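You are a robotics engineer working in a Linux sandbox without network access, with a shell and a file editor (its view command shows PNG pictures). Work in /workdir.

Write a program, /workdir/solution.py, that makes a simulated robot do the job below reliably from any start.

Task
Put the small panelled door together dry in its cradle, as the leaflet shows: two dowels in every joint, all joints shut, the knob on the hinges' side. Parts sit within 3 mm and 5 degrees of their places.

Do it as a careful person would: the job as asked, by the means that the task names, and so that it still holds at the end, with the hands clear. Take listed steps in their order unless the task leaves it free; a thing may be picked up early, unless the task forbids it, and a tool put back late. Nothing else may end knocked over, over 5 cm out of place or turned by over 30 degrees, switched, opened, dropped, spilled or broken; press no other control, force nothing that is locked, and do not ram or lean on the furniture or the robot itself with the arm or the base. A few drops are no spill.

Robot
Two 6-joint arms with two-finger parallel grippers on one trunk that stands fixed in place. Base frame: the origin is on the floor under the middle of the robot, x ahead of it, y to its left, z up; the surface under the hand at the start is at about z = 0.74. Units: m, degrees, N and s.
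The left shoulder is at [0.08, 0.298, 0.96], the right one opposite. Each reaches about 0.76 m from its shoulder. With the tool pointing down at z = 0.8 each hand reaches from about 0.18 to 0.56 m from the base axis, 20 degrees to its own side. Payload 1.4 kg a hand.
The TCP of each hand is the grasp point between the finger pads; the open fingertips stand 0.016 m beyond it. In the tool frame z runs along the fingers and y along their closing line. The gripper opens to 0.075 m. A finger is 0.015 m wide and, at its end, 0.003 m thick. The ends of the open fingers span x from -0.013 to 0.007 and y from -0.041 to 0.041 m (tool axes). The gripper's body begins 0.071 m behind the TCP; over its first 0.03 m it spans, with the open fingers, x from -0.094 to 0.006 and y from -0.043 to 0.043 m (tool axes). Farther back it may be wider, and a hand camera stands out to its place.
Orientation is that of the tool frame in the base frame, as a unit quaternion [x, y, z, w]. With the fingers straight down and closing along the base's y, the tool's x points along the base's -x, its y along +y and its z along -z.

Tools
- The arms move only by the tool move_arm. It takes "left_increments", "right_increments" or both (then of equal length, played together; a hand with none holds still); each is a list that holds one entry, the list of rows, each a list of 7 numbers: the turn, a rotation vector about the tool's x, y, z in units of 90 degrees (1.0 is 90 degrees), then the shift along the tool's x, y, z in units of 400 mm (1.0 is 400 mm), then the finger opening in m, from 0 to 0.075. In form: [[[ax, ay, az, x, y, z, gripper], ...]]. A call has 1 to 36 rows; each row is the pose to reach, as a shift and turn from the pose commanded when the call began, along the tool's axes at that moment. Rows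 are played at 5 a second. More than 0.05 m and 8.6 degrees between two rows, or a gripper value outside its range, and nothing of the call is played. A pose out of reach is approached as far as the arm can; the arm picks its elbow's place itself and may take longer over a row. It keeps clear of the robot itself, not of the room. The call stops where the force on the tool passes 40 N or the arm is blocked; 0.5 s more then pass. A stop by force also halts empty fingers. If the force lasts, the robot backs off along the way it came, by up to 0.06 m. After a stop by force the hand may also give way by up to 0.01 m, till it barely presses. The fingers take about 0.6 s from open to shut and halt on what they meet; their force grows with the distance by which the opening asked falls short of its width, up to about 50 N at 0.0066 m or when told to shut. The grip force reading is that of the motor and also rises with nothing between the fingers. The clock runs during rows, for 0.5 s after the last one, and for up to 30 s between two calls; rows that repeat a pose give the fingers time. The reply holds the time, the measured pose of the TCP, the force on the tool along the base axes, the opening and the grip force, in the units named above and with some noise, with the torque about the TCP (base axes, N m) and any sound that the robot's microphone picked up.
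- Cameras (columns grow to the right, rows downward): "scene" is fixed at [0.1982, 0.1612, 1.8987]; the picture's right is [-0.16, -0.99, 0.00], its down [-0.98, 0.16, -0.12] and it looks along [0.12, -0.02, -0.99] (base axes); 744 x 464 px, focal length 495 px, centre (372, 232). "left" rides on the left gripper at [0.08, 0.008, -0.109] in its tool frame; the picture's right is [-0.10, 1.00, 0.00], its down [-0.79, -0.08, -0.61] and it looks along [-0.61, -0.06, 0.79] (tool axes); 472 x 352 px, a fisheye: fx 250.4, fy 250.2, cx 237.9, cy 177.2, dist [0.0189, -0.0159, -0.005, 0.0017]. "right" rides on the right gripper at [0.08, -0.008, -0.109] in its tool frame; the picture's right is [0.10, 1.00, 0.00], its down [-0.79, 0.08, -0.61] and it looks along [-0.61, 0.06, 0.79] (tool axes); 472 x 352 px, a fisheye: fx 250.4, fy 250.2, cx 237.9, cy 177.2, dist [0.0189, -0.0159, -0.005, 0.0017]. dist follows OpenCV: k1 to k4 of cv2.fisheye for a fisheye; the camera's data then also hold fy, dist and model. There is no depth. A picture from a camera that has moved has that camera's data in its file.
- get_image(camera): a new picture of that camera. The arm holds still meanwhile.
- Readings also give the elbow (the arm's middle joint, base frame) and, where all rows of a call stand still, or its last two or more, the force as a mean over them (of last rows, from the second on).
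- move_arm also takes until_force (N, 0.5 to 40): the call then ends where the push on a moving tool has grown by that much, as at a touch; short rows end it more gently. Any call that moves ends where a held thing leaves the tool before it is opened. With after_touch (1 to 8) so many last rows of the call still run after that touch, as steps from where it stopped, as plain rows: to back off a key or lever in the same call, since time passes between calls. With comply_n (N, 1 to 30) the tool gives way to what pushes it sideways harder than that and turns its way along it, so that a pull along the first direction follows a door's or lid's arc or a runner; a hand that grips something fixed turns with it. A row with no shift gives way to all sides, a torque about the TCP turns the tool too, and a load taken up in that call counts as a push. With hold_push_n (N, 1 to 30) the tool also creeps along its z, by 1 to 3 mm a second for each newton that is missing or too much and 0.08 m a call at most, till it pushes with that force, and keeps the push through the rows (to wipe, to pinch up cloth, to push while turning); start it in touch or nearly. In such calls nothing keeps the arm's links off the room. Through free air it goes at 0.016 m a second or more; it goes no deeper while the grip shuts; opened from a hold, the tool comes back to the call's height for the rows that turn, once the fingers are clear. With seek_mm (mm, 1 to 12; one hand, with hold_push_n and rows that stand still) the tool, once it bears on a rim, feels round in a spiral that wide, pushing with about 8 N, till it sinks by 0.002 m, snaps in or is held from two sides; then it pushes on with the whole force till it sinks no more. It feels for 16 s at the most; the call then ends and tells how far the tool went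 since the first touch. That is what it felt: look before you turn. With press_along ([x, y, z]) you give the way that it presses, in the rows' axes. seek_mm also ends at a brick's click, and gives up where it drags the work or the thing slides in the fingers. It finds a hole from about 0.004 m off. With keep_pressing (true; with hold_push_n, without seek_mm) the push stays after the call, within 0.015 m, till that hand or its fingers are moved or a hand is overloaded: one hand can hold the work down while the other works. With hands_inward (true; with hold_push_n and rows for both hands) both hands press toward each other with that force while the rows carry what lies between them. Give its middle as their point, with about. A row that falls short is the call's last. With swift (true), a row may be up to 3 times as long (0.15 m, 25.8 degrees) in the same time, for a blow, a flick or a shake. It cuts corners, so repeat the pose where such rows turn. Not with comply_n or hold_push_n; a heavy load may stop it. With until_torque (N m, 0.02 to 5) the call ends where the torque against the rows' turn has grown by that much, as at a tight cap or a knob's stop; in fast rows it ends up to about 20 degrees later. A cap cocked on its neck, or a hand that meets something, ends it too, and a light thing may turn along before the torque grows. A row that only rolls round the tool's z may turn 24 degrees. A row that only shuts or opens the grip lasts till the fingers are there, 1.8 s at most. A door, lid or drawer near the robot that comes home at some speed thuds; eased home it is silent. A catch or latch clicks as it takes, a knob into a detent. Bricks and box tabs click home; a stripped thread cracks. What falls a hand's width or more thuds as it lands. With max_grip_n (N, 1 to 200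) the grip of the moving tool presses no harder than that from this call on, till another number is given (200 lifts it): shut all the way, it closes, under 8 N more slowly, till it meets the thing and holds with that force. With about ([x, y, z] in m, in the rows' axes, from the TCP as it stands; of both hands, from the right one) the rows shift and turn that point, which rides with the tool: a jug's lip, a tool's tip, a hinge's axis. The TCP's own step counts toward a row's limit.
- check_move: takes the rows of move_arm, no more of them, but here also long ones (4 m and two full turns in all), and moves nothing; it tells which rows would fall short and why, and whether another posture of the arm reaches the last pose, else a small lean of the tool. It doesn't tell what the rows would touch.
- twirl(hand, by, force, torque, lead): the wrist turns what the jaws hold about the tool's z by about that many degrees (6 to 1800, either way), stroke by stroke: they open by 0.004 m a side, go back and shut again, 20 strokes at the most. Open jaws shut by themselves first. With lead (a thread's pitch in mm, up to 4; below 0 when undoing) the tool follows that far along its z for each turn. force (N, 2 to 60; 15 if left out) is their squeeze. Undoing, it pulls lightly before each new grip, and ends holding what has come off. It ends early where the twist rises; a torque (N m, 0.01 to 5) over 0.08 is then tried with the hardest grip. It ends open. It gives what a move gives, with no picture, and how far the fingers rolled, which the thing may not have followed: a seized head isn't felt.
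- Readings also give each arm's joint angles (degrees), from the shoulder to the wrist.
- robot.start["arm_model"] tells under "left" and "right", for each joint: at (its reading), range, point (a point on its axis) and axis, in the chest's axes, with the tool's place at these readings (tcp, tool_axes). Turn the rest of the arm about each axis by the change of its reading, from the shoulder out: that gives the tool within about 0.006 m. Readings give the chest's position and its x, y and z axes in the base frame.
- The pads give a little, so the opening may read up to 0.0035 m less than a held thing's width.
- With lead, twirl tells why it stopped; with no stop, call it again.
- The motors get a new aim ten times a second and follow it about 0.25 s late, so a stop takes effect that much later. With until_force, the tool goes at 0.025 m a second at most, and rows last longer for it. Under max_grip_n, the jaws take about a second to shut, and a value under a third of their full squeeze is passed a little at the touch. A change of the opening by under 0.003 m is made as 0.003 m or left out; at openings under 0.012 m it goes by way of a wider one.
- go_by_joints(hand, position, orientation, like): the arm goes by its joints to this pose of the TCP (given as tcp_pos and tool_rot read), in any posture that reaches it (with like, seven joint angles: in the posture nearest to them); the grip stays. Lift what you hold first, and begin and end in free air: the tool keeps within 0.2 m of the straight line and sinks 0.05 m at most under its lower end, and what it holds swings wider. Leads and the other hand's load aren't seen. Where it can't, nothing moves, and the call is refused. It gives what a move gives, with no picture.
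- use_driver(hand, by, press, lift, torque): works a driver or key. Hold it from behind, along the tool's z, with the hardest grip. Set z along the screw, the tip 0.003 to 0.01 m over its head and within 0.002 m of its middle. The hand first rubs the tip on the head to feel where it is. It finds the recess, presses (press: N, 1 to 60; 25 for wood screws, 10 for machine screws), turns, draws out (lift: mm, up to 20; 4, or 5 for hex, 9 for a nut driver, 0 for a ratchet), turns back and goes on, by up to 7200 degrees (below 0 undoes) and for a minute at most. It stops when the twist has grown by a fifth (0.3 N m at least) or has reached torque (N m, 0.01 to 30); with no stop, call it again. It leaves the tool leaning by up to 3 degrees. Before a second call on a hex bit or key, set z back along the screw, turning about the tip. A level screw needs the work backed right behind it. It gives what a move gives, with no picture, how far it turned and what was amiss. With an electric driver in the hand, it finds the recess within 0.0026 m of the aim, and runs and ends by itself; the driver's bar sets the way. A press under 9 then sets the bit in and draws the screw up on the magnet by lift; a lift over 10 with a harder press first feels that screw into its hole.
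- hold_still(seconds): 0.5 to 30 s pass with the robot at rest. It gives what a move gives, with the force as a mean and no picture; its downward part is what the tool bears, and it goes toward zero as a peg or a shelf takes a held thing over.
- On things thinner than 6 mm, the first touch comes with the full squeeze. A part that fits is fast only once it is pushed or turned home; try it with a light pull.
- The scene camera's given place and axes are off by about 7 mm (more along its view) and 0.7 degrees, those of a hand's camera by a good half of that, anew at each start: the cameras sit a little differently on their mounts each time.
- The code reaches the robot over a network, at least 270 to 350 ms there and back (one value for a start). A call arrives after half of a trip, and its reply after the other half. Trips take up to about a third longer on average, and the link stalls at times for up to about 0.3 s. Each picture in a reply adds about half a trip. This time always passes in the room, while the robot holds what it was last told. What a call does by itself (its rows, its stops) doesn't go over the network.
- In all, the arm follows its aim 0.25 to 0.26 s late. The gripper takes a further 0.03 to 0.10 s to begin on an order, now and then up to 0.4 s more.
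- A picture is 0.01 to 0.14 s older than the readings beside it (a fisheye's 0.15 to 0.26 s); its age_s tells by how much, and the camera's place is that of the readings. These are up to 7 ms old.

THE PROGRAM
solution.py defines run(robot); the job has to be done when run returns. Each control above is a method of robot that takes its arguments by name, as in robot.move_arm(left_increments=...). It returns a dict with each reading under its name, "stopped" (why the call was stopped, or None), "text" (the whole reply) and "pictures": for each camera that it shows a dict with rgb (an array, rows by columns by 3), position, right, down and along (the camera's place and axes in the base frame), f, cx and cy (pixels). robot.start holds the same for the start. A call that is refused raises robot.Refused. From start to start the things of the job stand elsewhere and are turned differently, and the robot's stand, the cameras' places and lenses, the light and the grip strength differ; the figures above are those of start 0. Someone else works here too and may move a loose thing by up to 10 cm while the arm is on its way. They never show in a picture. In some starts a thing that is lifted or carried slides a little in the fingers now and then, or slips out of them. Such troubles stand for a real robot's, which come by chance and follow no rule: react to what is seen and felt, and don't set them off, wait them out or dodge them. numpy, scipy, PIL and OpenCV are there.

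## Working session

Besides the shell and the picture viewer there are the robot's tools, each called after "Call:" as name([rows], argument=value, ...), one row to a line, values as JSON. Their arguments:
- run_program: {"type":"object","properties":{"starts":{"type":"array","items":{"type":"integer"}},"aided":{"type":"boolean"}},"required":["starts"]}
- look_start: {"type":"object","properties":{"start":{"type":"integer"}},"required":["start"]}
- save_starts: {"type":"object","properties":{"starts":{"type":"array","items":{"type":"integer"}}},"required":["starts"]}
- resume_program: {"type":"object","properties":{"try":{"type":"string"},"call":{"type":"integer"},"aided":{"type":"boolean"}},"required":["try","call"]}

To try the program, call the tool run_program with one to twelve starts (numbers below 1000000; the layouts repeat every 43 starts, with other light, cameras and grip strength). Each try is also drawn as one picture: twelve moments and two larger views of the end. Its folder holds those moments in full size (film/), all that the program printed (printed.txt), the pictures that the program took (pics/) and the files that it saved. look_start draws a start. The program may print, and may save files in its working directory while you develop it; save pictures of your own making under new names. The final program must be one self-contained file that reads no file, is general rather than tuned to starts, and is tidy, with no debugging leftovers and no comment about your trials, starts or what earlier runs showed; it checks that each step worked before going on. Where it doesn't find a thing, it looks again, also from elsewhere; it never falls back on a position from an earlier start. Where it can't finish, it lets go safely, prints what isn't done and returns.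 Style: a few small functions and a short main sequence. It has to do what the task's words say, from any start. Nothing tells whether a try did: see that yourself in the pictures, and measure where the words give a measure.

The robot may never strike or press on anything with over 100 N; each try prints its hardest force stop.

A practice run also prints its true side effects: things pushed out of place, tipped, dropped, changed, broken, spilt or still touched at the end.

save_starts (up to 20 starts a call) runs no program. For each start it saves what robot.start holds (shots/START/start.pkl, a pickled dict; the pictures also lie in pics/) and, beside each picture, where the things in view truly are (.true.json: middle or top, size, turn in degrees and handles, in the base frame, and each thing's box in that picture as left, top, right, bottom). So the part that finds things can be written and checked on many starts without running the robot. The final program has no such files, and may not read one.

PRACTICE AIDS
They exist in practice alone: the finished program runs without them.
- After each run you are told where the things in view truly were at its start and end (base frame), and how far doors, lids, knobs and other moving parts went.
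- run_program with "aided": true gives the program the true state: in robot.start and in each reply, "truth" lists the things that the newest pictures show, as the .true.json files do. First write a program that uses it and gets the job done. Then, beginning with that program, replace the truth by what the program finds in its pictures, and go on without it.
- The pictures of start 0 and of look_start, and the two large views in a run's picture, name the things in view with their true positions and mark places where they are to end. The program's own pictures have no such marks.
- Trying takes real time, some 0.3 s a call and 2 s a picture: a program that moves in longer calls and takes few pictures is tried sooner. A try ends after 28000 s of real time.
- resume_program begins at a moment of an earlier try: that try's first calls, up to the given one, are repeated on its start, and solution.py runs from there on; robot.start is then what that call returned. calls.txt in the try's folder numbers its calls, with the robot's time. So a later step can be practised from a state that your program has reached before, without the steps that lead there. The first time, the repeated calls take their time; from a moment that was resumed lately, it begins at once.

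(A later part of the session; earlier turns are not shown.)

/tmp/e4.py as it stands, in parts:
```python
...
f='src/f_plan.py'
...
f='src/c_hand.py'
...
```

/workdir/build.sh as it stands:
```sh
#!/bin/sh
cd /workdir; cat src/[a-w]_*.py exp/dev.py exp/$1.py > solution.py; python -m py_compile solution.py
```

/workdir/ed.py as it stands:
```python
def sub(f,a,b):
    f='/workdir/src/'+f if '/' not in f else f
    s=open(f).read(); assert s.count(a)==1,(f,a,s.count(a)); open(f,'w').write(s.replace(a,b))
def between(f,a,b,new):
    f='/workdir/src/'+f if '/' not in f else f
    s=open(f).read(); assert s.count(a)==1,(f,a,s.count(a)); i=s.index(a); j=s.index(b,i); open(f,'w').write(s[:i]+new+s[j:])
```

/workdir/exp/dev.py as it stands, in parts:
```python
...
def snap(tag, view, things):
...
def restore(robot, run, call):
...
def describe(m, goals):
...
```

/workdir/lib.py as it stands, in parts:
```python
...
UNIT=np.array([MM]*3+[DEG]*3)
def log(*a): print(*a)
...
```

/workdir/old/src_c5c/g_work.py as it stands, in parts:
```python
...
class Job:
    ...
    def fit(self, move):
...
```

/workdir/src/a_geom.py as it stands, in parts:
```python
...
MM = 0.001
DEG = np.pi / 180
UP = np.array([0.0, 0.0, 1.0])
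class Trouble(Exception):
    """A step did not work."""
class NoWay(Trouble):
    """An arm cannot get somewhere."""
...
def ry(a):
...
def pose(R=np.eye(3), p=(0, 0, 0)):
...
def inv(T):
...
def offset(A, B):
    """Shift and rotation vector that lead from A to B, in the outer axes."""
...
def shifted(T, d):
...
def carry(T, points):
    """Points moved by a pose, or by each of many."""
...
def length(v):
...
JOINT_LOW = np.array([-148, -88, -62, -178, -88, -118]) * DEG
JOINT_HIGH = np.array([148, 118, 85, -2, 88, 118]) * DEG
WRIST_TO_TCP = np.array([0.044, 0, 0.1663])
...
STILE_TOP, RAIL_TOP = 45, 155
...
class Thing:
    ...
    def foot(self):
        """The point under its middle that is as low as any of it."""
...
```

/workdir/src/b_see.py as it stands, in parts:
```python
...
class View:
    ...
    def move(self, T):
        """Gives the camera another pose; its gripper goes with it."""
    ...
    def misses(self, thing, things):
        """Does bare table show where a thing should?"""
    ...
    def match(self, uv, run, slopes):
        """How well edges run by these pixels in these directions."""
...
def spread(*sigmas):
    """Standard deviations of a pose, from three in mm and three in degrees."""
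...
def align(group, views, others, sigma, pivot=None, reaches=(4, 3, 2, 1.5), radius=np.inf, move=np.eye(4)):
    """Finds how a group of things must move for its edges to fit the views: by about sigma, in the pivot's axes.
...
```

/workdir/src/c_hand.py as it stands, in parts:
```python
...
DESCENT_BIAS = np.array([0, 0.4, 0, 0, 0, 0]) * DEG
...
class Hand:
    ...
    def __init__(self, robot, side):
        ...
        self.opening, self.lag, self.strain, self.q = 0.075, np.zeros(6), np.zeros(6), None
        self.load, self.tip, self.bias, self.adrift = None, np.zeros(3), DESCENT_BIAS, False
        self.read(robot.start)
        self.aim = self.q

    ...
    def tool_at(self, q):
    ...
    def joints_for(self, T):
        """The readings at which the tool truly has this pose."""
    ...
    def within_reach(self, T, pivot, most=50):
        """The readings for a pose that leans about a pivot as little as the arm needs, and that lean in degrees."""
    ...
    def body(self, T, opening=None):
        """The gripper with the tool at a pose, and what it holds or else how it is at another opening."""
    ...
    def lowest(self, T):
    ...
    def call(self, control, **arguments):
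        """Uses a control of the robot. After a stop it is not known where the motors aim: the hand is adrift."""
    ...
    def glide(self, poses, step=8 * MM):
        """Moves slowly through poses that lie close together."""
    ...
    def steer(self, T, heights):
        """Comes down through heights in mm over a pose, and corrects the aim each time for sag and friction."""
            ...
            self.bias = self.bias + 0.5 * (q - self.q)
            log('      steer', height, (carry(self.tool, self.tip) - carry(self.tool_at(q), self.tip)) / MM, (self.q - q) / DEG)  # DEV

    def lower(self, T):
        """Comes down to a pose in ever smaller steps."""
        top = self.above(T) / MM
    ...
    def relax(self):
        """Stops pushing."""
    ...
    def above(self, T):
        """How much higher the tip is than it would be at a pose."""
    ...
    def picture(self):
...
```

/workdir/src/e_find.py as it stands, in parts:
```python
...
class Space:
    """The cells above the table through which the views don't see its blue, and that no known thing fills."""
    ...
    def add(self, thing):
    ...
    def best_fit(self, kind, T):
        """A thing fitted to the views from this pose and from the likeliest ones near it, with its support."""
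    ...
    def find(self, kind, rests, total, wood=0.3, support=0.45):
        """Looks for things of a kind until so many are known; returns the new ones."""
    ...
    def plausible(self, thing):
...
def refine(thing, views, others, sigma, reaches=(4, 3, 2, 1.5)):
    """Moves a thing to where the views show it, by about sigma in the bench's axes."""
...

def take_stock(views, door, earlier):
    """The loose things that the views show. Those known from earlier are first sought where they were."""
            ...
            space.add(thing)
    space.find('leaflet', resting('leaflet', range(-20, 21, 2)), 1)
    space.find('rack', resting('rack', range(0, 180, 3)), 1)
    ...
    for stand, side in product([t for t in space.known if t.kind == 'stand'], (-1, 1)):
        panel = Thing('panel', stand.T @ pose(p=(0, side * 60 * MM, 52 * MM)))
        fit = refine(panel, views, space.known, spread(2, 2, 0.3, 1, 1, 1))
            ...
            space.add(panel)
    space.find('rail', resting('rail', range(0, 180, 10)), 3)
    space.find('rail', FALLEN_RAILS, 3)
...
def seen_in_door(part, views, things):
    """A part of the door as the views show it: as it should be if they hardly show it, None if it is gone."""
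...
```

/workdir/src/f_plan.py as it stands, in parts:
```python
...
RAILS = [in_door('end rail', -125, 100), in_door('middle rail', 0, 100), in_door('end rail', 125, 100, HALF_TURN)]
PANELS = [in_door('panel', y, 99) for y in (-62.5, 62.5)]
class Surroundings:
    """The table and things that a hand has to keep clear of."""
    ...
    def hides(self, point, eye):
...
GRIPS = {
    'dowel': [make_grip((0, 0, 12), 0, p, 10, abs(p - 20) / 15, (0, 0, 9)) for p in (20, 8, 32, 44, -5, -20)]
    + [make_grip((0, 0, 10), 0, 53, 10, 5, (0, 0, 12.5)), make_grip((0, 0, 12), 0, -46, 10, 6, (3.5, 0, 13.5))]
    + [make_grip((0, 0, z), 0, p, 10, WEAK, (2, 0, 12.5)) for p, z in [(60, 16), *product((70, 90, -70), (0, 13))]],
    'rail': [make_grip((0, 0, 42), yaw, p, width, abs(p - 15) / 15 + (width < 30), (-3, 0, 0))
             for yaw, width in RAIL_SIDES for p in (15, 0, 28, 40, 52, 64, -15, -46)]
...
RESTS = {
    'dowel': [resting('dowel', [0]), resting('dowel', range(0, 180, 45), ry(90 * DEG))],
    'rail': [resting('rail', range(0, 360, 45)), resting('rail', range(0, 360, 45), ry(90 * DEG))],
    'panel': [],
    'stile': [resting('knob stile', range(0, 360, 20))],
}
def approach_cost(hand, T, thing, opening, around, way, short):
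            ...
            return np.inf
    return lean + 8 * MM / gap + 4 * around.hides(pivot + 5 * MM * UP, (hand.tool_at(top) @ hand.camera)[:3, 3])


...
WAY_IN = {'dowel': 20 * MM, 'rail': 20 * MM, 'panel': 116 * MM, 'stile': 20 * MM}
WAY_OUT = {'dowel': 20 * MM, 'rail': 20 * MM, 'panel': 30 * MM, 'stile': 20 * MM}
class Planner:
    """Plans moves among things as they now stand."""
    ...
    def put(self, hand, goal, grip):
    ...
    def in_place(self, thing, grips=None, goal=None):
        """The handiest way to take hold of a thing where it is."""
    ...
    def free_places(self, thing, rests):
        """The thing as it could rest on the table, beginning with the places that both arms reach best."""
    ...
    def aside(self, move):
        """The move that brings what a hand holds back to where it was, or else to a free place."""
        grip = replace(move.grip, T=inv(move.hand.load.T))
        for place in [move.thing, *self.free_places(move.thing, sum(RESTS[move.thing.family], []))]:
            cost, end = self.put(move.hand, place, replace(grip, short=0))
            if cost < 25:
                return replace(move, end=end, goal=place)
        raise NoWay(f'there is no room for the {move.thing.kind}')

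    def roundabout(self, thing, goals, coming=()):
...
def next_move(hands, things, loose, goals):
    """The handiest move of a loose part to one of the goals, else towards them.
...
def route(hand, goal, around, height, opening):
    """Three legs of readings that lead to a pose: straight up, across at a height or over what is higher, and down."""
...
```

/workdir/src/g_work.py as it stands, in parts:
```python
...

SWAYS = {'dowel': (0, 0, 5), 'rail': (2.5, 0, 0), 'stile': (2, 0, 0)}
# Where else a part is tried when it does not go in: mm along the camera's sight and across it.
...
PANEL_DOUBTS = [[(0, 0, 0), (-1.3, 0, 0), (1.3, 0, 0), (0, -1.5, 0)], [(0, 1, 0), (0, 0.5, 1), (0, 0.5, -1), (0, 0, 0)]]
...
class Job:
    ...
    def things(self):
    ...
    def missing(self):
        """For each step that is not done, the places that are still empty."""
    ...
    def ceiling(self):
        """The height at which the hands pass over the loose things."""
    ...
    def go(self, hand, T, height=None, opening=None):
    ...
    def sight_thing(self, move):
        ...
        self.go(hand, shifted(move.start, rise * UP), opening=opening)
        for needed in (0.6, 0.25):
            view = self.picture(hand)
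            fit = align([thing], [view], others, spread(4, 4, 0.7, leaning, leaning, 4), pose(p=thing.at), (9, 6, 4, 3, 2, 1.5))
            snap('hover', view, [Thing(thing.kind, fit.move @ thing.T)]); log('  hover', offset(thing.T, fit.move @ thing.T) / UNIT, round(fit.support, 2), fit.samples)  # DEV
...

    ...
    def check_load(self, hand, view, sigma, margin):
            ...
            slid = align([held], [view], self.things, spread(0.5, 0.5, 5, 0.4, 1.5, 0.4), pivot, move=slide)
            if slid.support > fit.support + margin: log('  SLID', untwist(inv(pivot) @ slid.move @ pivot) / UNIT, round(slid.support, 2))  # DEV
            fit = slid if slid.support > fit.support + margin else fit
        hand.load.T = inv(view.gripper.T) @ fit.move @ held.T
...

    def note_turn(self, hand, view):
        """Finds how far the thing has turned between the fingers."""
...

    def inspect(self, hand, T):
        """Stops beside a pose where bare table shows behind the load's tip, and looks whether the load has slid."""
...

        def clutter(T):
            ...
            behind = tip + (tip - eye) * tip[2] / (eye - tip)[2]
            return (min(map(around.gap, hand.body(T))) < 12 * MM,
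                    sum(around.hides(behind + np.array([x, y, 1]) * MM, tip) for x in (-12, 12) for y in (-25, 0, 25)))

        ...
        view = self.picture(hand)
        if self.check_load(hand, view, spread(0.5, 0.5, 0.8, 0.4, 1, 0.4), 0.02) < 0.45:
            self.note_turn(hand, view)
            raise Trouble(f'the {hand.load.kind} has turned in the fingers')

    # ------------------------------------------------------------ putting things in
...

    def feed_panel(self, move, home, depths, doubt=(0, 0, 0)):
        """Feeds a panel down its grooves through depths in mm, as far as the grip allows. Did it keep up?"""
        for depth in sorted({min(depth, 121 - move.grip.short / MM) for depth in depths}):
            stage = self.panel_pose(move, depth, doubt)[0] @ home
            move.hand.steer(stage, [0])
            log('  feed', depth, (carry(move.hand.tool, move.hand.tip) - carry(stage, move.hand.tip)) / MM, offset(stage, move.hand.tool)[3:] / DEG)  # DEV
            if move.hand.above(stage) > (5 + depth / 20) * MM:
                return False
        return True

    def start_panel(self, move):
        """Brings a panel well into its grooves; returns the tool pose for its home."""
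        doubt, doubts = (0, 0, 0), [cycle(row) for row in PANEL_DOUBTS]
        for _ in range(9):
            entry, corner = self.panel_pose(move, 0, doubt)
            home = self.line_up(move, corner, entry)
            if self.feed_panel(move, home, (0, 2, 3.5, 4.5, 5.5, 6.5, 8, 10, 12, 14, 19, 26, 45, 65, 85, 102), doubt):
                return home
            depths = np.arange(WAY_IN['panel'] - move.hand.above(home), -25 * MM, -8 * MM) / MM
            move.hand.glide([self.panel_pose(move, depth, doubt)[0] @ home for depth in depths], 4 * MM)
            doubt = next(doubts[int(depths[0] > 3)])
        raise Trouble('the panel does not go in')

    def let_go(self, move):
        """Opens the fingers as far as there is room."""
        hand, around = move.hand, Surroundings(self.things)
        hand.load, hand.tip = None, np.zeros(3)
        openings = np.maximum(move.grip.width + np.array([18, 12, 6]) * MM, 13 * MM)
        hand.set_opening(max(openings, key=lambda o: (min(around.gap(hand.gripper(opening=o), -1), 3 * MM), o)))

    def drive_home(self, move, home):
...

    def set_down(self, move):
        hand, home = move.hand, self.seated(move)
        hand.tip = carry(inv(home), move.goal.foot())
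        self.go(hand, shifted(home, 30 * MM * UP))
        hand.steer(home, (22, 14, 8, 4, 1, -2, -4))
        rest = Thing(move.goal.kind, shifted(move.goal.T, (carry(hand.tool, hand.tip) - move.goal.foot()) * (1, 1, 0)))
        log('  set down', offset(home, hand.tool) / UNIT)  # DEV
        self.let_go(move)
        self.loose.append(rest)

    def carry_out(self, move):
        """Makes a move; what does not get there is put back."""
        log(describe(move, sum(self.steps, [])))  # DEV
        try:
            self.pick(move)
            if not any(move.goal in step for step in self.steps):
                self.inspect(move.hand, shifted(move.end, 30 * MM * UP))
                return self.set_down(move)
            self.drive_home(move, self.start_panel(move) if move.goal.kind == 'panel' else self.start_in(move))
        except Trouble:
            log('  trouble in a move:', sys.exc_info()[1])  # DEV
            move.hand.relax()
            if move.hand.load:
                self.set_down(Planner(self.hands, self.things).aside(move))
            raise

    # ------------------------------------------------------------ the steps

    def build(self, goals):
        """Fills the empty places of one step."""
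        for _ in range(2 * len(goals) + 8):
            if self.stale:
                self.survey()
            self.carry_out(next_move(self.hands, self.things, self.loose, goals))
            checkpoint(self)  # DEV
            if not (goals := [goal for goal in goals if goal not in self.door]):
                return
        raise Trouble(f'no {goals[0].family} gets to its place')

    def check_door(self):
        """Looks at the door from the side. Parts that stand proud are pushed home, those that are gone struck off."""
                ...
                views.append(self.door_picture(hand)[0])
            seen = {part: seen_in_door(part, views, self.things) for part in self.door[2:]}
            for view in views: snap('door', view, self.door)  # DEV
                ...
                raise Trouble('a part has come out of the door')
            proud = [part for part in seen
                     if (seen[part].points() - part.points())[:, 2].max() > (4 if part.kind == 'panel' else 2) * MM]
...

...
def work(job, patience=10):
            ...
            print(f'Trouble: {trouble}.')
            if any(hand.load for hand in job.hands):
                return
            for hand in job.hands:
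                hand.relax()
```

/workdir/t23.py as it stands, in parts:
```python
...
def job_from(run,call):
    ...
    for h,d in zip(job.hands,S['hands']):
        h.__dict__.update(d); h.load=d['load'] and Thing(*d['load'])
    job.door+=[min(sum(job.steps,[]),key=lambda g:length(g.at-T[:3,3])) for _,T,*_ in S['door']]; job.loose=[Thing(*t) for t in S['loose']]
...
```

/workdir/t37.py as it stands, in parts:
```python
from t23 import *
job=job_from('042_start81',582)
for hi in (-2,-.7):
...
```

View /workdir/v/m.png

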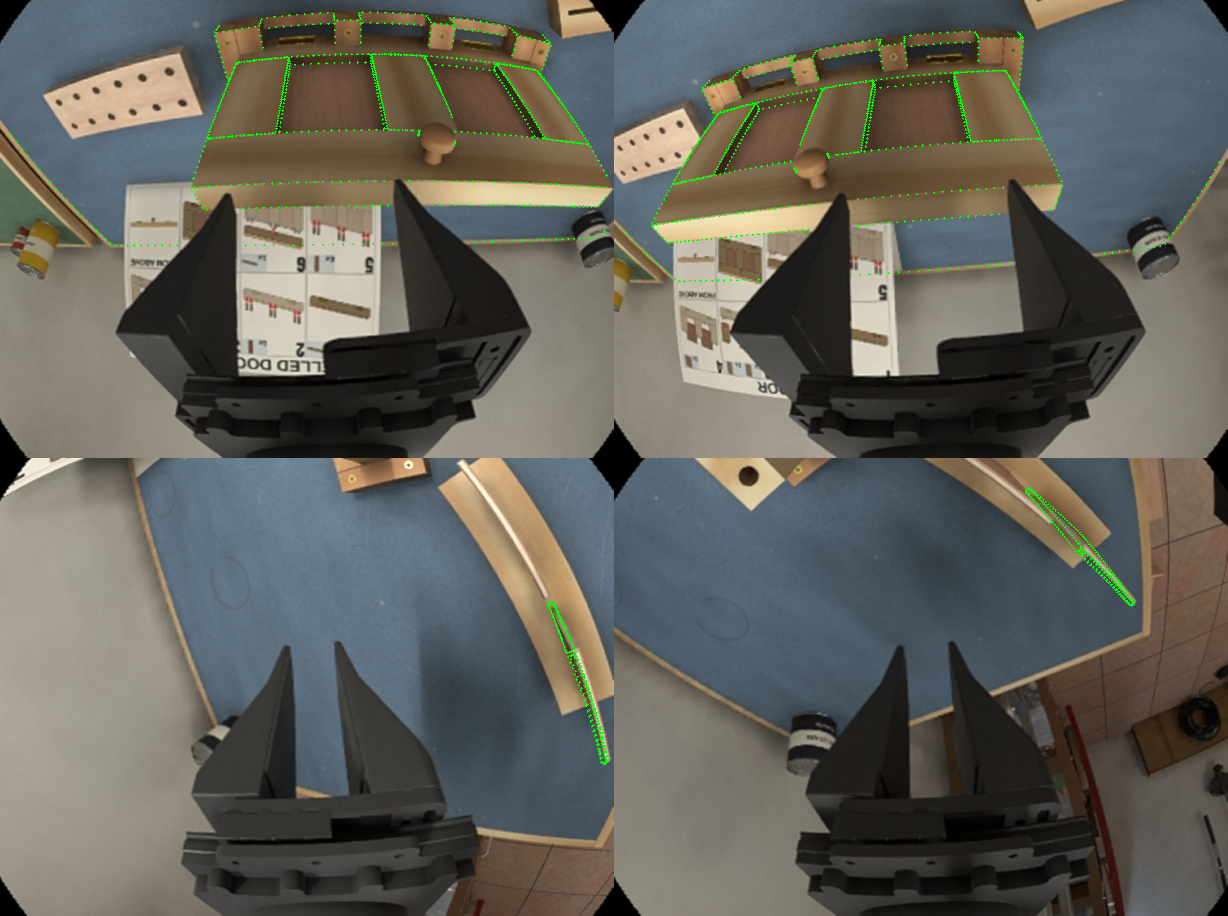

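```bash
cd /workdir; cp -r src old/src_c11_start; cat > e1.py <<'E'
from ed import *
sub('a_geom.py',"np.array([148, 118, 85, -2, 88, 118])","np.array([148, 118, 85, -0.8, 88, 118])")
# shunned poses, straying
sub('c_hand.py',"        self.load, self.tip, self.bias, self.adrift = None, np.zeros(3), DESCENT_BIAS, False\n",
"        self.load, self.tip, self.bias, self.adrift, self.shunned = None, np.zeros(3), DESCENT_BIAS, False, []\n")
sub('c_hand.py',"""/ MM, (self.q - q) / DEG)  # DEV
""","""/ MM, (self.q - q) / DEG)  # DEV
            if length((self.tool - self.tool_at(q))[:2, 3]) > 12 * MM:
                raise NoWay(f'the {self.side} arm strays from its way')
""")
sub('f_plan.py',"""    return lean + 8 * MM / gap + 4 * around.hides(pivot + 5 * MM * UP, (hand.tool_at(top) @ hand.camera)[:3, 3])
""","""    eye = (hand.tool_at(top) @ hand.camera)[:3, 3]
    blind = sum(around.hides(pivot + 5 * MM * UP, eye - (back, 0, 0)) for back in (0, 18 * MM))
    failures = sum(length(offset(T, other) / spread(25, 25, 25, 20, 20, 20)) < 1 for other in hand.shunned)
    return lean + lean ** 2 / 8 + 8 * MM / gap + 2.5 * blind + 4 * failures
""")
sub('f_plan.py',"""        grip = replace(move.grip, T=inv(move.hand.load.T))
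        for place in [move.thing, *self.free_places(move.thing, sum(RESTS[move.thing.family], []))]:
            cost, end = self.put(move.hand, place, replace(grip, short=0))
            if cost < 25:
                return replace(move, end=end, goal=place)
        raise NoWay(f'there is no room for the {move.thing.kind}')
""","""        grip = replace(move.grip, T=inv(move.hand.load.T), short=0)
        for place in [move.thing, *self.free_places(move.thing, sum(RESTS[move.thing.family], []))]:
            cost, end = self.put(move.hand, place, grip)
            if cost < 25:
                return replace(move, end=end, goal=place)
        return replace(move, end=move.start, goal=move.thing)
""")
# survey
between('e_find.py',"def take_stock(","    space.find('leaflet'",'''def panel_in(stand, side, space):
    """The panel that stands or leans in a slot of the stand, if there is one."""
    panels = [Thing('panel', stand.T @ pose(ry(lean * DEG), (0, side * 60 * MM, 3 * MM)) @ pose(p=(0, 0, 49 * MM)))
              for lean in (0, -2, 2)]
    supports = [refine(panel, space.views, space.known, spread(2, 2, 0.3, 1, 1, 1)).support for panel in panels]
    log('    panel', np.round(supports, 2) * 100)  # DEV
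    return panels[np.argmax(supports)] if max(supports) > 0.3 else None


def take_stock(views, door, earlier):
    """The loose things that the views show. Dowels and rails known from earlier are first sought where they were."""
    space = Space(views, door)
    for thing in (t for t in earlier if t.family in ('dowel', 'rail')):
        support, found = space.best_fit(thing.kind, thing.T)
        thing = replace(thing, T=found.T)
        gone = sum(view.misses(thing, space.known) for view in views) > 1
        log('    earlier', thing.kind, thing.at / MM, round(support, 2), gone)  # DEV
        if support > 0.55 and not gone and space.plausible(thing):
            space.add(thing)
''')
between('e_find.py',"        panel = Thing('panel', stand.T","    space.find('rail', resting","""        if panel := panel_in(stand, side, space):
            space.add(panel)
""")
# work
sub('g_work.py',"        for needed in (0.6, 0.25):\n            view = self.picture(hand)\n            fit = align([thing]","        for needed in (0.6, 0.55 if thing.family in ('rail', 'stile') else 0.25):\n            view = self.picture(hand)\n            fit = align([thing]")
between('g_work.py',"    def note_turn(","    def inspect(","")
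sub('g_work.py',"""        if self.check_load(hand, view, spread(0.5, 0.5, 0.8, 0.4, 1, 0.4), 0.02) < 0.45:
            self.note_turn(hand, view)
            raise Trouble(f'the {hand.load.kind} has turned in the fingers')
""","""        if self.check_load(hand, view, spread(0.5, 0.5, 0.8, 0.4, 1, 0.4), 0.02) < 0.25:
            raise Trouble(f'the {hand.load.kind} does not sit in the fingers as it should')
""")
sub('g_work.py',"if slid.support > fit.support + margin: log","if slid.support > max(fit.support + margin, 0.45): log")
sub('g_work.py',"fit = slid if slid.support > fit.support + margin else fit","fit = slid if slid.support > max(fit.support + margin, 0.45) else fit")
sub('g_work.py',"            return (min(map(around.gap, hand.body(T))) < 12 * MM,\n","            return (min(map(around.gap, hand.body(T))) < 12 * MM or hand.within_reach(T, tip, 20)[0] is None,\n")
between('g_work.py',"    def set_down(","    # ------------------------------------------------------------ the steps",'''    def set_down(self, move):
        """Lowers the load on to the table or back into its holder. Where it lands early it is tried a little aside."""
        hand, home, way = move.hand, self.seated(move), WAY_OUT[move.goal.family]
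        hand.tip = carry(inv(home), move.goal.foot())
        self.go(hand, shifted(home, (way + 20 * MM) * UP))
        for doubt in (0, 1.5, -1.5, 0):
            T = shifted(home, doubt * MM * move.goal.T[:3, 0] - 2 * MM * UP)
            hand.steer(T, way / MM + np.array([14, 8, 2, -2]))
            with suppress(Trouble):
                hand.lower(T)
                break
        rest = Thing(move.goal.kind, shifted(move.goal.T, (carry(hand.tool, hand.tip) - move.goal.foot()) * (1, 1, 0)))
        log('  set down', doubt, offset(home, hand.tool) / UNIT)  # DEV
        self.let_go(move)
        self.loose.append(rest)

    def put_back(self, move):
        """Empties a hand: where the load was or at a free place, and failing that on what is under it."""
        hand = move.hand
        for _ in range(3):
            with suppress(Trouble):
                hand.relax()
                if hand.load:
                    self.set_down(Planner(self.hands, self.things).aside(move))
        if hand.load:
            with suppress(Trouble):
                hand.lower(shifted(hand.tool, -hand.lowest(hand.tool) * UP))
            self.let_go(move)

    def carry_out(self, move):
        """Makes a move. What does not get there is put back, and the pose at which it failed is shunned."""
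        log(describe(move, sum(self.steps, [])))  # DEV
        try:
            self.pick(move)
            if not any(move.goal in step for step in self.steps):
                self.inspect(move.hand, shifted(move.end, 30 * MM * UP))
                return self.set_down(move)
            self.drive_home(move, self.start_panel(move) if move.goal.kind == 'panel' else self.start_in(move))
        except Trouble:
            log('  trouble in a move:', sys.exc_info()[1])  # DEV
            if not self.stale:
                move.hand.shunned.append(move.end if move.hand.load else move.start)
            self.put_back(move)
            raise

''')
between('g_work.py',"            seen = {part: seen_in_door","            proud = [","""            seen = {part: seen_in_door(part, views, self.things) for part in self.door[2 if self.missing() else -1:]}
            for view in views: snap('door', view, self.door)  # DEV
            if not all(seen.values()):
                self.door = [part for part in self.door if seen.get(part, True)]
                raise Trouble('a part has come out of the door')
""")
sub('g_work.py',"""            if any(hand.load for hand in job.hands):
                return
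            for hand in job.hands:
                hand.relax()
""","")
E
python e1.py && ./build.sh all && cat > t43.py <<'E'
from t23 import *
import traceback
job=job_from('042_start54',438)
for h in job.hands: h.shunned=[]
m=next_move(job.hands,job.things,job.loose,job.missing()[0]); h=m.hand
print(h.side,m.thing.at/MM,angles(m.start),angles(m.end),m.cost)
P=Planner(job.hands,job.things)
g=[g for g in GRIPS['panel'] if abs(np.arcsin(-g.T[2,0])/DEG+32)<1 or abs(np.arcsin(g.T[2,0])/DEG-32)<1]
for t in [t for t in job.loose if t.kind=='panel']: show(P,t,P.take)
for t in PANELS: show(P,t,P.put)
E
cat lib.py | head -12; OMP_NUM_THREADS=1 python t43.py
```

```text
import glob,pickle,json,sys,time
for f in sorted(glob.glob('/workdir/src/[a-w]_*.py')): exec(compile(open(f).read(),f,'exec'))
np.set_printoptions(precision=2,suppress=True,linewidth=180)
def save(name,ims,cols=2,s=1.0):
    ims=[cv2.resize(i,None,fx=s,fy=s,interpolation=cv2.INTER_CUBIC if s>=1 else cv2.INTER_AREA) for i in ims]
    H=max(i.shape[0] for i in ims); W=max(i.shape[1] for i in ims)
    ims=[cv2.copyMakeBorder(i,0,H-i.shape[0],0,W-i.shape[1],0) for i in ims]
    while len(ims)%cols: ims.append(ims[0]*0)
    cv2.imwrite('/workdir/v/'+name+'.png',np.vstack([np.hstack(ims[i:i+cols]) for i in range(0,len(ims),cols)])[...,::-1])
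def mkview(d):
    v=View.__new__(View); v.__dict__=dict(d); v.gripper=d['gripper'] and Thing('gripper',*d['gripper']); return v
def overlay(v,things,s=2,col=(255,0,0),others=None):Traceback (most recent call last):
  File "/workdir/t43.py", line 3, in <module>
    job=job_from('042_start54',438)
  File "/workdir/t23.py", line 3, in job_from
    S=pickle.load(open(f'/workdir/runs/{run}/state_{call}.pkl','rb'))
                  ~~~~^^^^^^^^^^^^^^^^^^^^^^^^^^^^^^^^^^^^^^^^^^^^^^
FileNotFoundError: [Errno 2] No such file or directory: '/workdir/runs/042_start54/state_438.pkl'
```

```bash
cd /workdir; ls runs/042_start54 | grep state | tr '\n' ' '; sed -i "s/h.__dict__.update(d); h.load/h.__dict__.update(d); h.shunned=[]; h.load/" t23.py; sed -i 's/438/429/' t43.py; grep "checkpoint 4" runs/042_start54/log.txt; c=$(grep -o "checkpoint 4[23]." runs/042_start54/log.txt | cut -d' ' -f2); sed -i "s/429/$c/" t43.py; OMP_NUM_THREADS=1 python t43.py
```

```text
state_1032.pkl state_1075.pkl state_112.pkl state_151.pkl state_189.pkl state_230.pkl state_267.pkl state_305.pkl state_355.pkl state_393.pkl state_430.pkl state_538.pkl state_623.pkl state_680.pkl state_732.pkl state_75.pkl state_774.pkl state_810.pkl state_870.pkl state_932.pkl state_990.pkl == checkpoint 430 t=882 rss 290 cpu 58
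left [-152.93  328.01   66.46] yaw 117 pitch -32 yaw 90 pitch -32 11.145928808990014
    l [(1.4, 'y90 p8 z45 0'), (1.7, 'y90 p8 z45 -12'), (1.7, 'y90 p0 z45 0'), (1.7, 'y90 p16 z45 0'), (2.0, 'y90 p0 z45 -12'), (2.0, 'y90 p8 z45 -24'), (2.1, 'y90 p16 z45 -12'), (2.2, 'y90 p16 z30 0'), (2.3, 'y90 p8 z30 -12')]
    r []
    l [(1.7, 'y90 p8 z45 0'), (1.9, 'y90 p0 z45 0'), (2.0, 'y90 p8 z45 -12'), (2.1, 'y90 p16 z45 0'), (2.2, 'y90 p0 z45 -12'), (2.4, 'y90 p8 z45 -24'), (2.5, 'y90 p16 z45 -12'), (2.5, 'y90 p-8 z45 -12'), (2.5, 'y90 p0 z45 -24')]
    r []
    l [(9.8, 'y90 p-32 z45 12'), (10.4, 'y90 p39 z30 -24'), (10.5, 'y90 p39 z45 -24'), (10.6, 'y90 p-32 z45 24'), (10.7, 'y90 p-39 z45 0'), (10.9, 'y90 p-32 z45 -12'), (10.9, 'y90 p-39 z45 12'), (11.0, 'y90 p-24 z45 0'), (11.1, 'y90 p-24 z45 12')]
    r [(5.3, 'y90 p32 z18 0'), (6.7, 'y90 p32 z30 0'), (7.1, 'y90 p32 z45 -12'), (7.2, 'y90 p39 z45 -12'), (7.4, 'y90 p39 z30 0'), (7.4, 'y90 p32 z30 -12'), (7.6, 'y90 p39 z45 0'), (8.3, 'y90 p24 z5 0'), (8.5, 'y90 p32 z18 -12')]
    l [(5.7, 'y90 p32 z18 0'), (5.9, 'y90 p24 z5 0'), (6.6, 'y90 p24 z18 0'), (7.2, 'y90 p32 z30 0'), (7.6, 'y90 p24 z30 0'), (7.9, 'y90 p39 z30 0'), (8.4, 'y90 p16 z5 -12'), (8.5, 'y90 p32 z18 12'), (8.5, 'y90 p24 z30 -12')]
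    r [(17.8, 'y90 p39 z30 -24'), (20.4, 'y90 p39 z45 -24')]
```

```bash
cd /workdir; cat t33.py | head -40; cat >> t43.py <<'E'
h.q=h.aim=h.joints_for(m.start); h.gap=.004; h.opening=0; h.load=Thing('panel',inv(m.start)@m.thing.T); job.loose.remove(m.thing)
entry,corner=job.panel_pose(m,0); home=job.seated(m); h.tip=carry(inv(home),corner)
T=shifted(entry@home,25*MM*UP)
for x in (-70,-95,-120,0):
    for y in (0,-40,40):
        P=shifted(T,(x*MM,y*MM,0)); q,l=h.within_reach(P,carry(P,h.tip))
        try: route(h,P,Surroundings(job.things),job.ceiling(),0); r='ok'
        except NoWay as e: r=[f.name for f in traceback.extract_tb(e.__traceback__)]
        print(x,y,l,None if q is None else (q/DEG).round(),r)
E
OMP_NUM_THREADS=1 python t43.py | tail -12
```

```text
from t19 import *
H,T,F,b=setup(0); h=H[0]
class Mock:
    Refused=KeyError
    def __init__(s): s.cmd=h.foot@forward(h.q); s.floor=-9
    def reply(s):
        T=s.cmd
        if getattr(s,'stuck',None) is not None: T=s.stuck
        return {'left_tool_rot':Rotation.from_matrix(T[:3,:3]).as_quat(),'left_tcp_pos':T[:3,3],'left_opening':.009,'left_wrist_force':[0,0,0],'stopped':None}
    def move_arm(s,left_increments):
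        rows=np.array(left_increments[0]); print('rows',len(rows))
        r=rows[-1]; s.cmd=s.cmd@twist(np.r_[r[3:6]*.4,r[:3]*90*DEG]); return s.reply()
    def go_by_joints(s,hand,position,orientation): s.cmd=pose(Rotation.from_quat(orientation).as_matrix(),position); return s.reply()
h.robot=m=Mock()
P=Planner(H[:1],F); dw=Thing('dowel',pose(p=(-.1,.1,.02))); mv=P.direct(dw,LOWER_DOWELS[3]); print(mv.hand.side)
h.go_by_joints(h.near(shifted(mv.start,.04*UP))); h.lower(mv.start)
h.load=Thing('dowel',inv(mv.start)@mv.thing.T); h.tip=carry(inv(mv.end),mv.goal.foot()); h.opening=0
h.go_by_joints(h.near(shifted(mv.end,.02*UP))); m.stuck=m.cmd
job=Job.__new__(Job)
print(job.sinks(mv,mv.end))
class V: pass
v=V(); v.gripper=h.gripper(shifted(h.tool,.002*UP)); v.eye=(v.gripper.T@h.camera)[:3,3]
job.door_picture=lambda hand:(v,None)
t0=h.load.T.copy(); job.note_touch(mv,mv.end); print((h.tool@h.load.T-h.tool@t0)[:3,3]/MM)
job.push_home(mv,mv.end); m.stuck=None
h.give_up_aim(); h.regain_aim(); print(h.adrift)
-95 -40 inf None ['<module>', 'route', 'rise', 'near']
    route 0 [145.42   0.  ] [10. 10. 10. 10. 10. 10. 10. 10. 10.  0.  0.  0.  0.  0.  0.  0.  0.  0.  0.  0.] least 30
-95 40 0.0 [-21.  17.  -7. -19. -26. 113.] ok
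-120 0 inf None ['<module>', 'route', 'rise', 'near']
-120 -40 inf None ['<module>', 'route', 'rise', 'near']
    route 0 [145.42   0.  ] [10. 10. 10. 10. 10. 10. 10. 10. 10.  0.  0.  0.  0.  0.  0.  0.  0.  0.  0.  0.] least 30
-120 40 0.0 [-22.  12.  -1. -21. -26. 115.] ok
    route 0 [145.42   0.  ] [10. 10. 10. 10.  0.  0.  0.  0. 20. 20. 20. 20. 20. 20. 20. 20. 10. 10. 10. 10.] least 30
0 0 1.0 [-21.  46. -52.  -4. -26. 113.] ok
0 -40 inf None ['<module>', 'route', 'rise', 'near']
    route 0 [145.42   0.  ] [10. 10. 10. 10.  0.  0.  0.  0. 20. 20. 20. 20. 20. 20. 10. 10. 10. 10. 10.] least 30
0 40 0.0 [-17.  44. -49.  -2. -27. 108.] ok
```

```bash
cd /workdir; cat > e2.py <<'E'
from ed import *
between('g_work.py',"    def feed_panel(","    def let_go(",'''    def feed_panel(self, move, home, depths, doubt=(0, 0, 0)):
        """Feeds a panel down its grooves through depths in mm, as far as the grip allows. Did it keep up?

        Where the arm has to lean the panel, it draws the door's top along by the play that the cradle leaves.
        """
        hand = move.hand
        for depth in sorted({min(depth, 121 - move.grip.short / MM) for depth in depths}):
            stage = self.panel_pose(move, depth, doubt)[0] @ home
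            lean = min(hand.within_reach(stage, carry(stage, hand.tip))[1], np.interp(depth, (7, 13), (0, PULL)))
            stage = shifted(stage, (-lean * DEG * (RAIL_TOP - depth) * MM, 0, 0))
            hand.steer(stage, [0])
            log('  feed', depth, (carry(hand.tool, hand.tip) - carry(stage, hand.tip)) / MM, offset(stage, hand.tool)[3:] / DEG, lean)  # DEV
            if hand.above(stage) > (5 + max(depth - 8, 0) / 5) * MM:
                return False
        return True

    def start_panel(self, move):
        """Brings a panel well into its grooves; returns the tool pose for its home."""
        doubt, doubts = (0, 0, 0), [cycle(row) for row in PANEL_DOUBTS]
        for _ in range(6):
            entry, corner = self.panel_pose(move, 0, doubt)
            home = self.line_up(move, corner, entry)
            if self.feed_panel(move, home, (0, 2, 3.5, 4.5, 5.5, 6.5, 8, 10, 12, 14, 19, 26, 35, 45, 57, 70, 85, 102), doubt):
                return home
            depths = np.arange(WAY_IN['panel'] - move.hand.above(home), -25 * MM, -8 * MM) / MM
            move.hand.glide([self.panel_pose(move, depth, doubt)[0] @ home for depth in depths], 4 * MM)
            doubt = next(doubts[int(depths[0] > 3)])
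        raise Trouble('the panel does not go in')

''')
sub('g_work.py',"SWAYS = {","PULL = 3\nSWAYS = {")
E
python e2.py; cat > exp/p1.py <<'E'

def door_truth(hand, tag):
    tr = hand.robot.get_image(camera='scene')['truth']
    log('  TRUTH', tag, [(t['name'][:7], (np.array(t['centre']) * 1000).round().astype(int).tolist(), t['tilt']) for t in tr if any(k in t['name'] for k in ('panel', 'twin', 'hinge'))])

@guarded
def run(robot):
    global PULL
    job = restore(robot, '042_start81', 582); job.stale = False
    move = next_move(job.hands, job.things, job.loose, job.missing()[0]); hand = move.hand
    log(describe(move, PANELS), move.grip.T[:3, 3] / MM, move.grip.short)
    job.pick(move)
    for PULL, soft in ((3, 0), (0, 0), (4.5, 0), (3, 0), (0, 3)):
        log('VARIANT', PULL, soft)
        entry, corner = job.panel_pose(move, 0)
        home = job.line_up(move, corner, entry)
        ok = job.feed_panel(move, home, (0, 2, 3.5, 4.5, 5.5, 6.5, 8, 10))
        if soft: hand.call('move_arm', left_increments=[[[0, 0, 0, 0, 0, 0, 0.0]] * 3], max_grip_n=soft); log(hand.reply['left_grasp_force'], hand.gap)
        ok = ok and job.feed_panel(move, home, (12, 14, 19, 26))
        door_truth(hand, ok)
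        ok = ok and job.feed_panel(move, home, (35, 45, 57, 70))
        door_truth(hand, ok)
        if soft: hand.call('move_arm', left_increments=[[[0, 0, 0, 0, 0, 0, 0.0]] * 3], max_grip_n=200); log(hand.reply['left_grasp_force'], hand.gap)
        depths = np.arange(WAY_IN['panel'] - hand.above(home), -25 * MM, -8 * MM) / MM
        stages = [job.panel_pose(move, depth)[0] @ home for depth in depths]
        hand.glide([shifted(T, (-min(3, hand.within_reach(T, carry(T, hand.tip))[1], np.interp(d, (7, 13), (0, 3))) * DEG * (155 - d) * MM, 0, 0)) for d, T in zip(depths, stages)], 4 * MM)
    job.put_back(move)
    door_truth(hand, 'back')
E
./build.sh p1
```

```text
(no output)
```

```bash
cd /workdir; cat > t44.py <<'E'
from t23 import *
for run,calls in (('042_start52',None),):
    cs=sorted(int(f.split('_')[-1][:-4]) for f in glob.glob(f'runs/{run}/state_*.pkl'))
    for c in (cs[0],cs[6]):
        job=job_from(run,c); P=Planner(job.hands,job.things); L=Planner(job.hands,job.things+[p for p in RAILS+PANELS if p not in job.things])
        print(c,len(job.door))
        for t in job.loose:
            if t.kind=='dowel':
                m=P.in_place(t); print((t.at/MM).round(),round(m.cost,1),m.hand and (m.hand.side,angles(m.start)),round(L.in_place(t).cost,1))
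job=job_from('042_start84',max(int(f.split('_')[-1][:-4]) for f in glob.glob('runs/042_start84/state_*.pkl')))
for t in job.loose: print(t.kind,(t.at/MM).round(),(carry(inv(job.things[-1].T),t.at)/MM).round(),round(np.arctan2(t.T[1,0],t.T[0,0])/DEG))
E
(OMP_NUM_THREADS=1 python t44.py > t44.out 2>&1 &) ; sleep 1
```

```text
(no output)
```

Call:
resume_program(try="042_start81", call=582, aided=true)

```text
start 81: the program ran to its end; ended at 1390 s after 195 calls; force stops 0; side effects: none; picture: runs/043_start81/film.png
truly, at the start (base frame, m): knob stile middle [0.37, -0.048, 0.762], turned -94.0 degrees; end rail middle [0.517, 0.494, 0.795], turned -50.0 degrees; twin-grooved rail middle [0.649, 0.309, 0.795], turned 127.0 degrees; end rail middle [0.686, 0.446, 0.795], turned -11.0 degrees; plywood door panel middle [0.431, 0.466, 0.806], turned -107.0 degrees; plywood door panel middle [0.396, 0.351, 0.806], turned -107.0 degrees; fluted dowel middle [0.486, -0.378, 0.76], turned -141.0 degrees; fluted dowel middle [0.429, -0.172, 0.76], turned 128.0 degrees; fluted dowel middle [0.462, -0.181, 0.76], turned 132.0 degrees; fluted dowel middle [0.307, -0.314, 0.76], turned 4.0 degrees; fluted dowel middle [0.653, -0.308, 0.76], turned -96.0 degrees; fluted dowel middle [0.72, -0.288, 0.76], turned 179.0 degrees; fluted dowel middle [0.412, -0.343, 0.76], turned -115.0 degrees; fluted dowel middle [0.628, 0.094, 0.76], turned -106.0 degrees; fluted dowel middle [0.466, -0.286, 0.76], turned -26.0 degrees; fluted dowel middle [0.669, -0.131, 0.76], turned 79.0 degrees
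truly, at the end (base frame, m): knob stile middle [0.37, -0.048, 0.762], turned -94.0 degrees; end rail middle [0.545, 0.245, 0.84], turned -91.0 degrees; twin-grooved rail middle [0.544, 0.12, 0.84], turned 91.0 degrees; end rail middle [0.545, -0.005, 0.84], turned 90.0 degrees; plywood door panel middle [0.426, 0.467, 0.806], turned -108.0 degrees; plywood door panel middle [0.545, 0.058, 0.839], turned 90.0 degrees; fluted dowel middle [0.486, -0.378, 0.76], turned -141.0 degrees; fluted dowel middle [0.462, -0.181, 0.76], turned 132.0 degrees; fluted dowel middle [0.307, -0.314, 0.76], turned 4.0 degrees; fluted dowel middle [0.412, -0.343, 0.76], turned -115.0 degrees; fluted dowel middle [0.466, -0.286, 0.76], turned -26.0 degrees; fluted dowel middle [0.466, -0.09, 0.76], turned -138.0 degrees; slotted block middle [0.411, 0.409, 0.754], turned -108.0 degrees; hinge stile middle [0.545, 0.12, 0.762], turned -90.0 degrees; wide top board middle [0.367, -0.777, 0.764], turned -90.0 degrees
```

```bash
cd /workdir; cat > pv.py <<'E'
import sys,re
row=[]
for l in open(f'runs/{sys.argv[1]}/log.txt'):
    l=l.rstrip()
    if l.startswith('  feed'):
        m=re.match(r'  feed (\S+) \[(.*?)\] \[(.*?)\]',l); p=[float(x) for x in m[2].split()]; r=[float(x) for x in m[3].split()]
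        if float(m[1])>=8: row.append('%.0f:(x%.1f z%.0f r%.1f)'%(float(m[1]),p[0],p[2],r[1]))
    elif not l.startswith(('    ','  load','  locate','  seat')):
        if row: print('   ',' '.join(row)); row=[]
        print(l[:260])
E
python pv.py 043_start81; cat t44.out
```

```text
MOVE @582 left panel [-115.1  345.6   65.9] yaw 73 pitch 24 -> [ 0.  62.5 99. ] yaw -90 pitch 24 cost 17.0 [0. 0. 5.] 0.0
  truth new 586 knob stile [370. -48. 762.] -94.0 0
  truth new 586 end rail [545. 245. 840.] -90.0 0
  truth new 586 middle rail [544. 120. 840.] 91.0 0
  truth new 586 end rail [545.  -5. 840.] 90.0 0
  truth new 586 panel [430. 466. 806.] -108.0 0
  truth new 586 panel [545.  58. 839.] 90.0 0
  truth new 586 dowel [ 486. -378.  760.] -141.0 0
  truth new 586 dowel [544. 131. 784.] 159.0 1
  truth new 586 dowel [ 462. -181.  760.] 132.0 0
  truth new 586 dowel [ 307. -314.  760.] 4.0 0
  truth new 586 dowel [545.   6. 784.] -106.0 1
  truth new 586 dowel [545. -16. 784.] -166.0 1
  truth new 586 dowel [ 412. -343.  760.] -115.0 0
  truth new 586 dowel [545. 256. 784.] -75.0 1
  truth new 586 dowel [ 466. -286.  760.] -26.0 0
  truth new 586 dowel [545. 109. 784.] 120.0 2
  hover [ 0.1  1.2 -0.4 -0.2  0.1 -1.5] 0.58 168
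  hover [ 0.1  1.2 -0.4 -0.1  0.1 -1.5] 0.6 168
  shut 4.1 [-0.9 -0.3 -0.4 -0.3 -0.   0.2]
VARIANT 3 0
    8:(x2.0 z0 r-1.3) 10:(x1.2 z-3 r-0.9) 12:(x0.8 z-0 r-1.2) 14:(x0.8 z2 r-1.4) 19:(x2.4 z3 r-2.0) 26:(x1.9 z-0 r-2.6)
  truth new 628 dowel [466. -90. 760.] -138.0 0
  truth new 628 hinge stile [545. 120. 763.] -90.0 0
  truth new 628 stand [411. 409. 754.] -108.0 0
  TRUTH True [('twin-gr', [542, 120, 840], 2), ('plywood', [538, 184, 928], 3), ('plywood', [543, 58, 839], 2), ('hinge s', [545, 120, 763], 0)]
    35:(x0.9 z1 r-1.7) 45:(x0.3 z-1 r-0.9) 57:(x-1.1 z1 r-0.5) 70:(x-0.8 z3 r0.1)
  TRUTH True [('twin-gr', [544, 120, 840], 0), ('plywood', [544, 183, 887], 0), ('plywood', [545, 58, 839], 0), ('hinge s', [545, 120, 762], 0)]
VARIANT 0 0
    8:(x0.0 z-3 r-1.3) 10:(x-0.1 z2 r-1.3) 12:(x-0.5 z-1 r-1.0) 14:(x0.6 z4 r-1.4) 19:(x-0.1 z6 r-2.4) 26:(x-0.1 z12 r-3.7)
  TRUTH False [('twin-gr', [544, 120, 840], 0), ('plywood', [541, 184, 942], 4), ('plywood', [545, 58, 839], 0), ('hinge s', [545, 120, 762], 0)]
  TRUTH False [('twin-gr', [544, 120, 840], 0), ('plywood', [541, 184, 942], 4), ('plywood', [545, 58, 839], 0), ('hinge s', [545, 120, 762], 0)]
VARIANT 4.5 0
    8:(x0.6 z1 r-1.1) 10:(x0.6 z-4 r-1.1) 12:(x1.2 z2 r-1.2) 14:(x2.1 z3 r-1.6) 19:(x2.0 z0 r-1.7) 26:(x1.3 z-2 r-2.1)
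  TRUTH True [('twin-gr', [542, 120, 840], 2), ('plywood', [537, 184, 927], 2), ('plywood', [543, 58, 839], 2), ('hinge s', [545, 120, 763], 1)]
    35:(x0.6 z3 r-1.8) 45:(x-0.3 z1 r-1.4) 57:(x-0.3 z-2 r-0.5) 70:(x-0.5 z1 r0.2)
  TRUTH True [('twin-gr', [544, 120, 840], 0), ('plywood', [544, 183, 885], 0), ('plywood', [545, 58, 839], 0), ('hinge s', [545, 120, 762], 0)]
VARIANT 3 0
    8:(x0.4 z-3 r-0.8) 10:(x1.0 z-4 r-0.5) 12:(x2.8 z2 r-0.9) 14:(x1.0 z-2 r-1.2) 19:(x1.3 z4 r-2.0) 26:(x1.1 z2 r-2.9)
  TRUTH True [('twin-gr', [542, 120, 840], 2), ('plywood', [537, 184, 931], 3), ('plywood', [543, 58, 839], 2), ('hinge s', [545, 120, 763], 0)]
    35:(x-0.3 z1 r-1.8) 45:(x-0.7 z4 r-1.5) 57:(x-0.9 z0 r-0.2) 70:(x-0.8 z-3 r0.1)
  TRUTH True [('twin-gr', [544, 120, 840], 0), ('plywood', [544, 182, 881], 0), ('plywood', [545, 58, 839], 0), ('hinge s', [545, 120, 762], 0)]
VARIANT 0 3
    8:(x0.5 z1 r-1.4) 10:(x0.3 z-1 r-1.3)
6.8 0.0048
    12:(x0.0 z2 r-1.4) 14:(x0.9 z4 r-1.7) 19:(x0.7 z6 r-2.7) 26:(x-0.3 z10 r-3.9)
  TRUTH False [('twin-gr', [544, 120, 840], 0), ('plywood', [541, 184, 940], 4), ('plywood', [545, 58, 839], 0), ('hinge s', [545, 120, 762], 0)]
  TRUTH False [('twin-gr', [544, 120, 840], 0), ('plywood', [541, 184, 940], 4), ('plywood', [545, 58, 839], 0), ('hinge s', [545, 120, 762], 0)]
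53.1 0.0041
  set down 0 [ 0.2  0.4 -0.9  0.1  0.   0.1]
  truth new 777 panel [426. 467. 807.] -108.0 4
  TRUTH back [('twin-gr', [544, 120, 840], 0), ('plywood', [426, 467, 807], 4), ('plywood', [545, 58, 839], 0), ('hinge s', [545, 120, 762], 0)]
78 2
[ -97. -308.   20.] 0.4 ('right', 'yaw 18 pitch 20') 0.4
[-129. -248.   20.] 0.7 ('right', 'yaw 20 pitch 20') 0.7
[  86. -275.   21.] 1.7 ('right', 'yaw 3 pitch 32') 1.7
[ -81. -423.   20.] 0.4 ('right', 'yaw 1 pitch 20') 0.4
[-177. -320.   20.] 0.5 ('right', 'yaw 30 pitch 20') 0.5
[-209.  -85.   20.] 0.6 ('right', 'yaw 63 pitch 20') 0.6
[-149. -369.   20.] 0.5 ('right', 'yaw 16 pitch 20') 0.5
[ 108. -105.   20.] 2.7 ('left', 'yaw -4 pitch 44') inf
[ 71. -56.  21.] 1.6 ('left', 'yaw -14 pitch 32') inf
[ -23. -467.   20.] 0.6 ('right', 'yaw 11 pitch 20') 0.6
[  93. -409.   21.] 1.4 ('right', 'yaw 11 pitch 32') 1.4
[ 126. -149.   21.] inf None inf
303 8
[ -97. -308.   20.] 0.4 ('right', 'yaw 18 pitch 20') 0.4
[ -81. -423.   20.] 0.4 ('right', 'yaw 1 pitch 20') 0.4
[-149. -369.   20.] 0.5 ('right', 'yaw 16 pitch 20') 0.5
[ -23. -467.   20.] 0.6 ('right', 'yaw 11 pitch 20') 0.6
[  93. -409.   21.] 1.4 ('right', 'yaw 11 pitch 32') 1.4
[ 126. -149.   21.] inf None inf
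leaflet [ 201. -329.   10.] [ 574. -308.  737.] 6
rack [  20. -325.   11.] [ 394. -304.  743.] 0
knob stile [-170. -240.   23.] [ 204. -218.  760.] 7
stand [-68. 342.  14.] [307. 364. 750.] 1
middle rail [-213.  100.   55.] [163. 122. 794.] 159
dowel [-108.  -60.   20.] [266. -38. 756.] 117
dowel [-214.  -39.   20.] [161. -17. 759.] 12
dowel [  95. -332.   21.] [ 469. -311.  750.] 167
dowel [ 133. -308.   20.] [ 507. -286.  749.] -169
dowel [ -60. -471.   21.] [ 313. -449.  754.] 87
dowel [ 128. -371.   21.] [ 502. -350.  749.] 160
panel [-67. 282.  66.] [310. 304. 802.] 1
panel [-69. 402.  66.] [308. 423. 802.] 1
```

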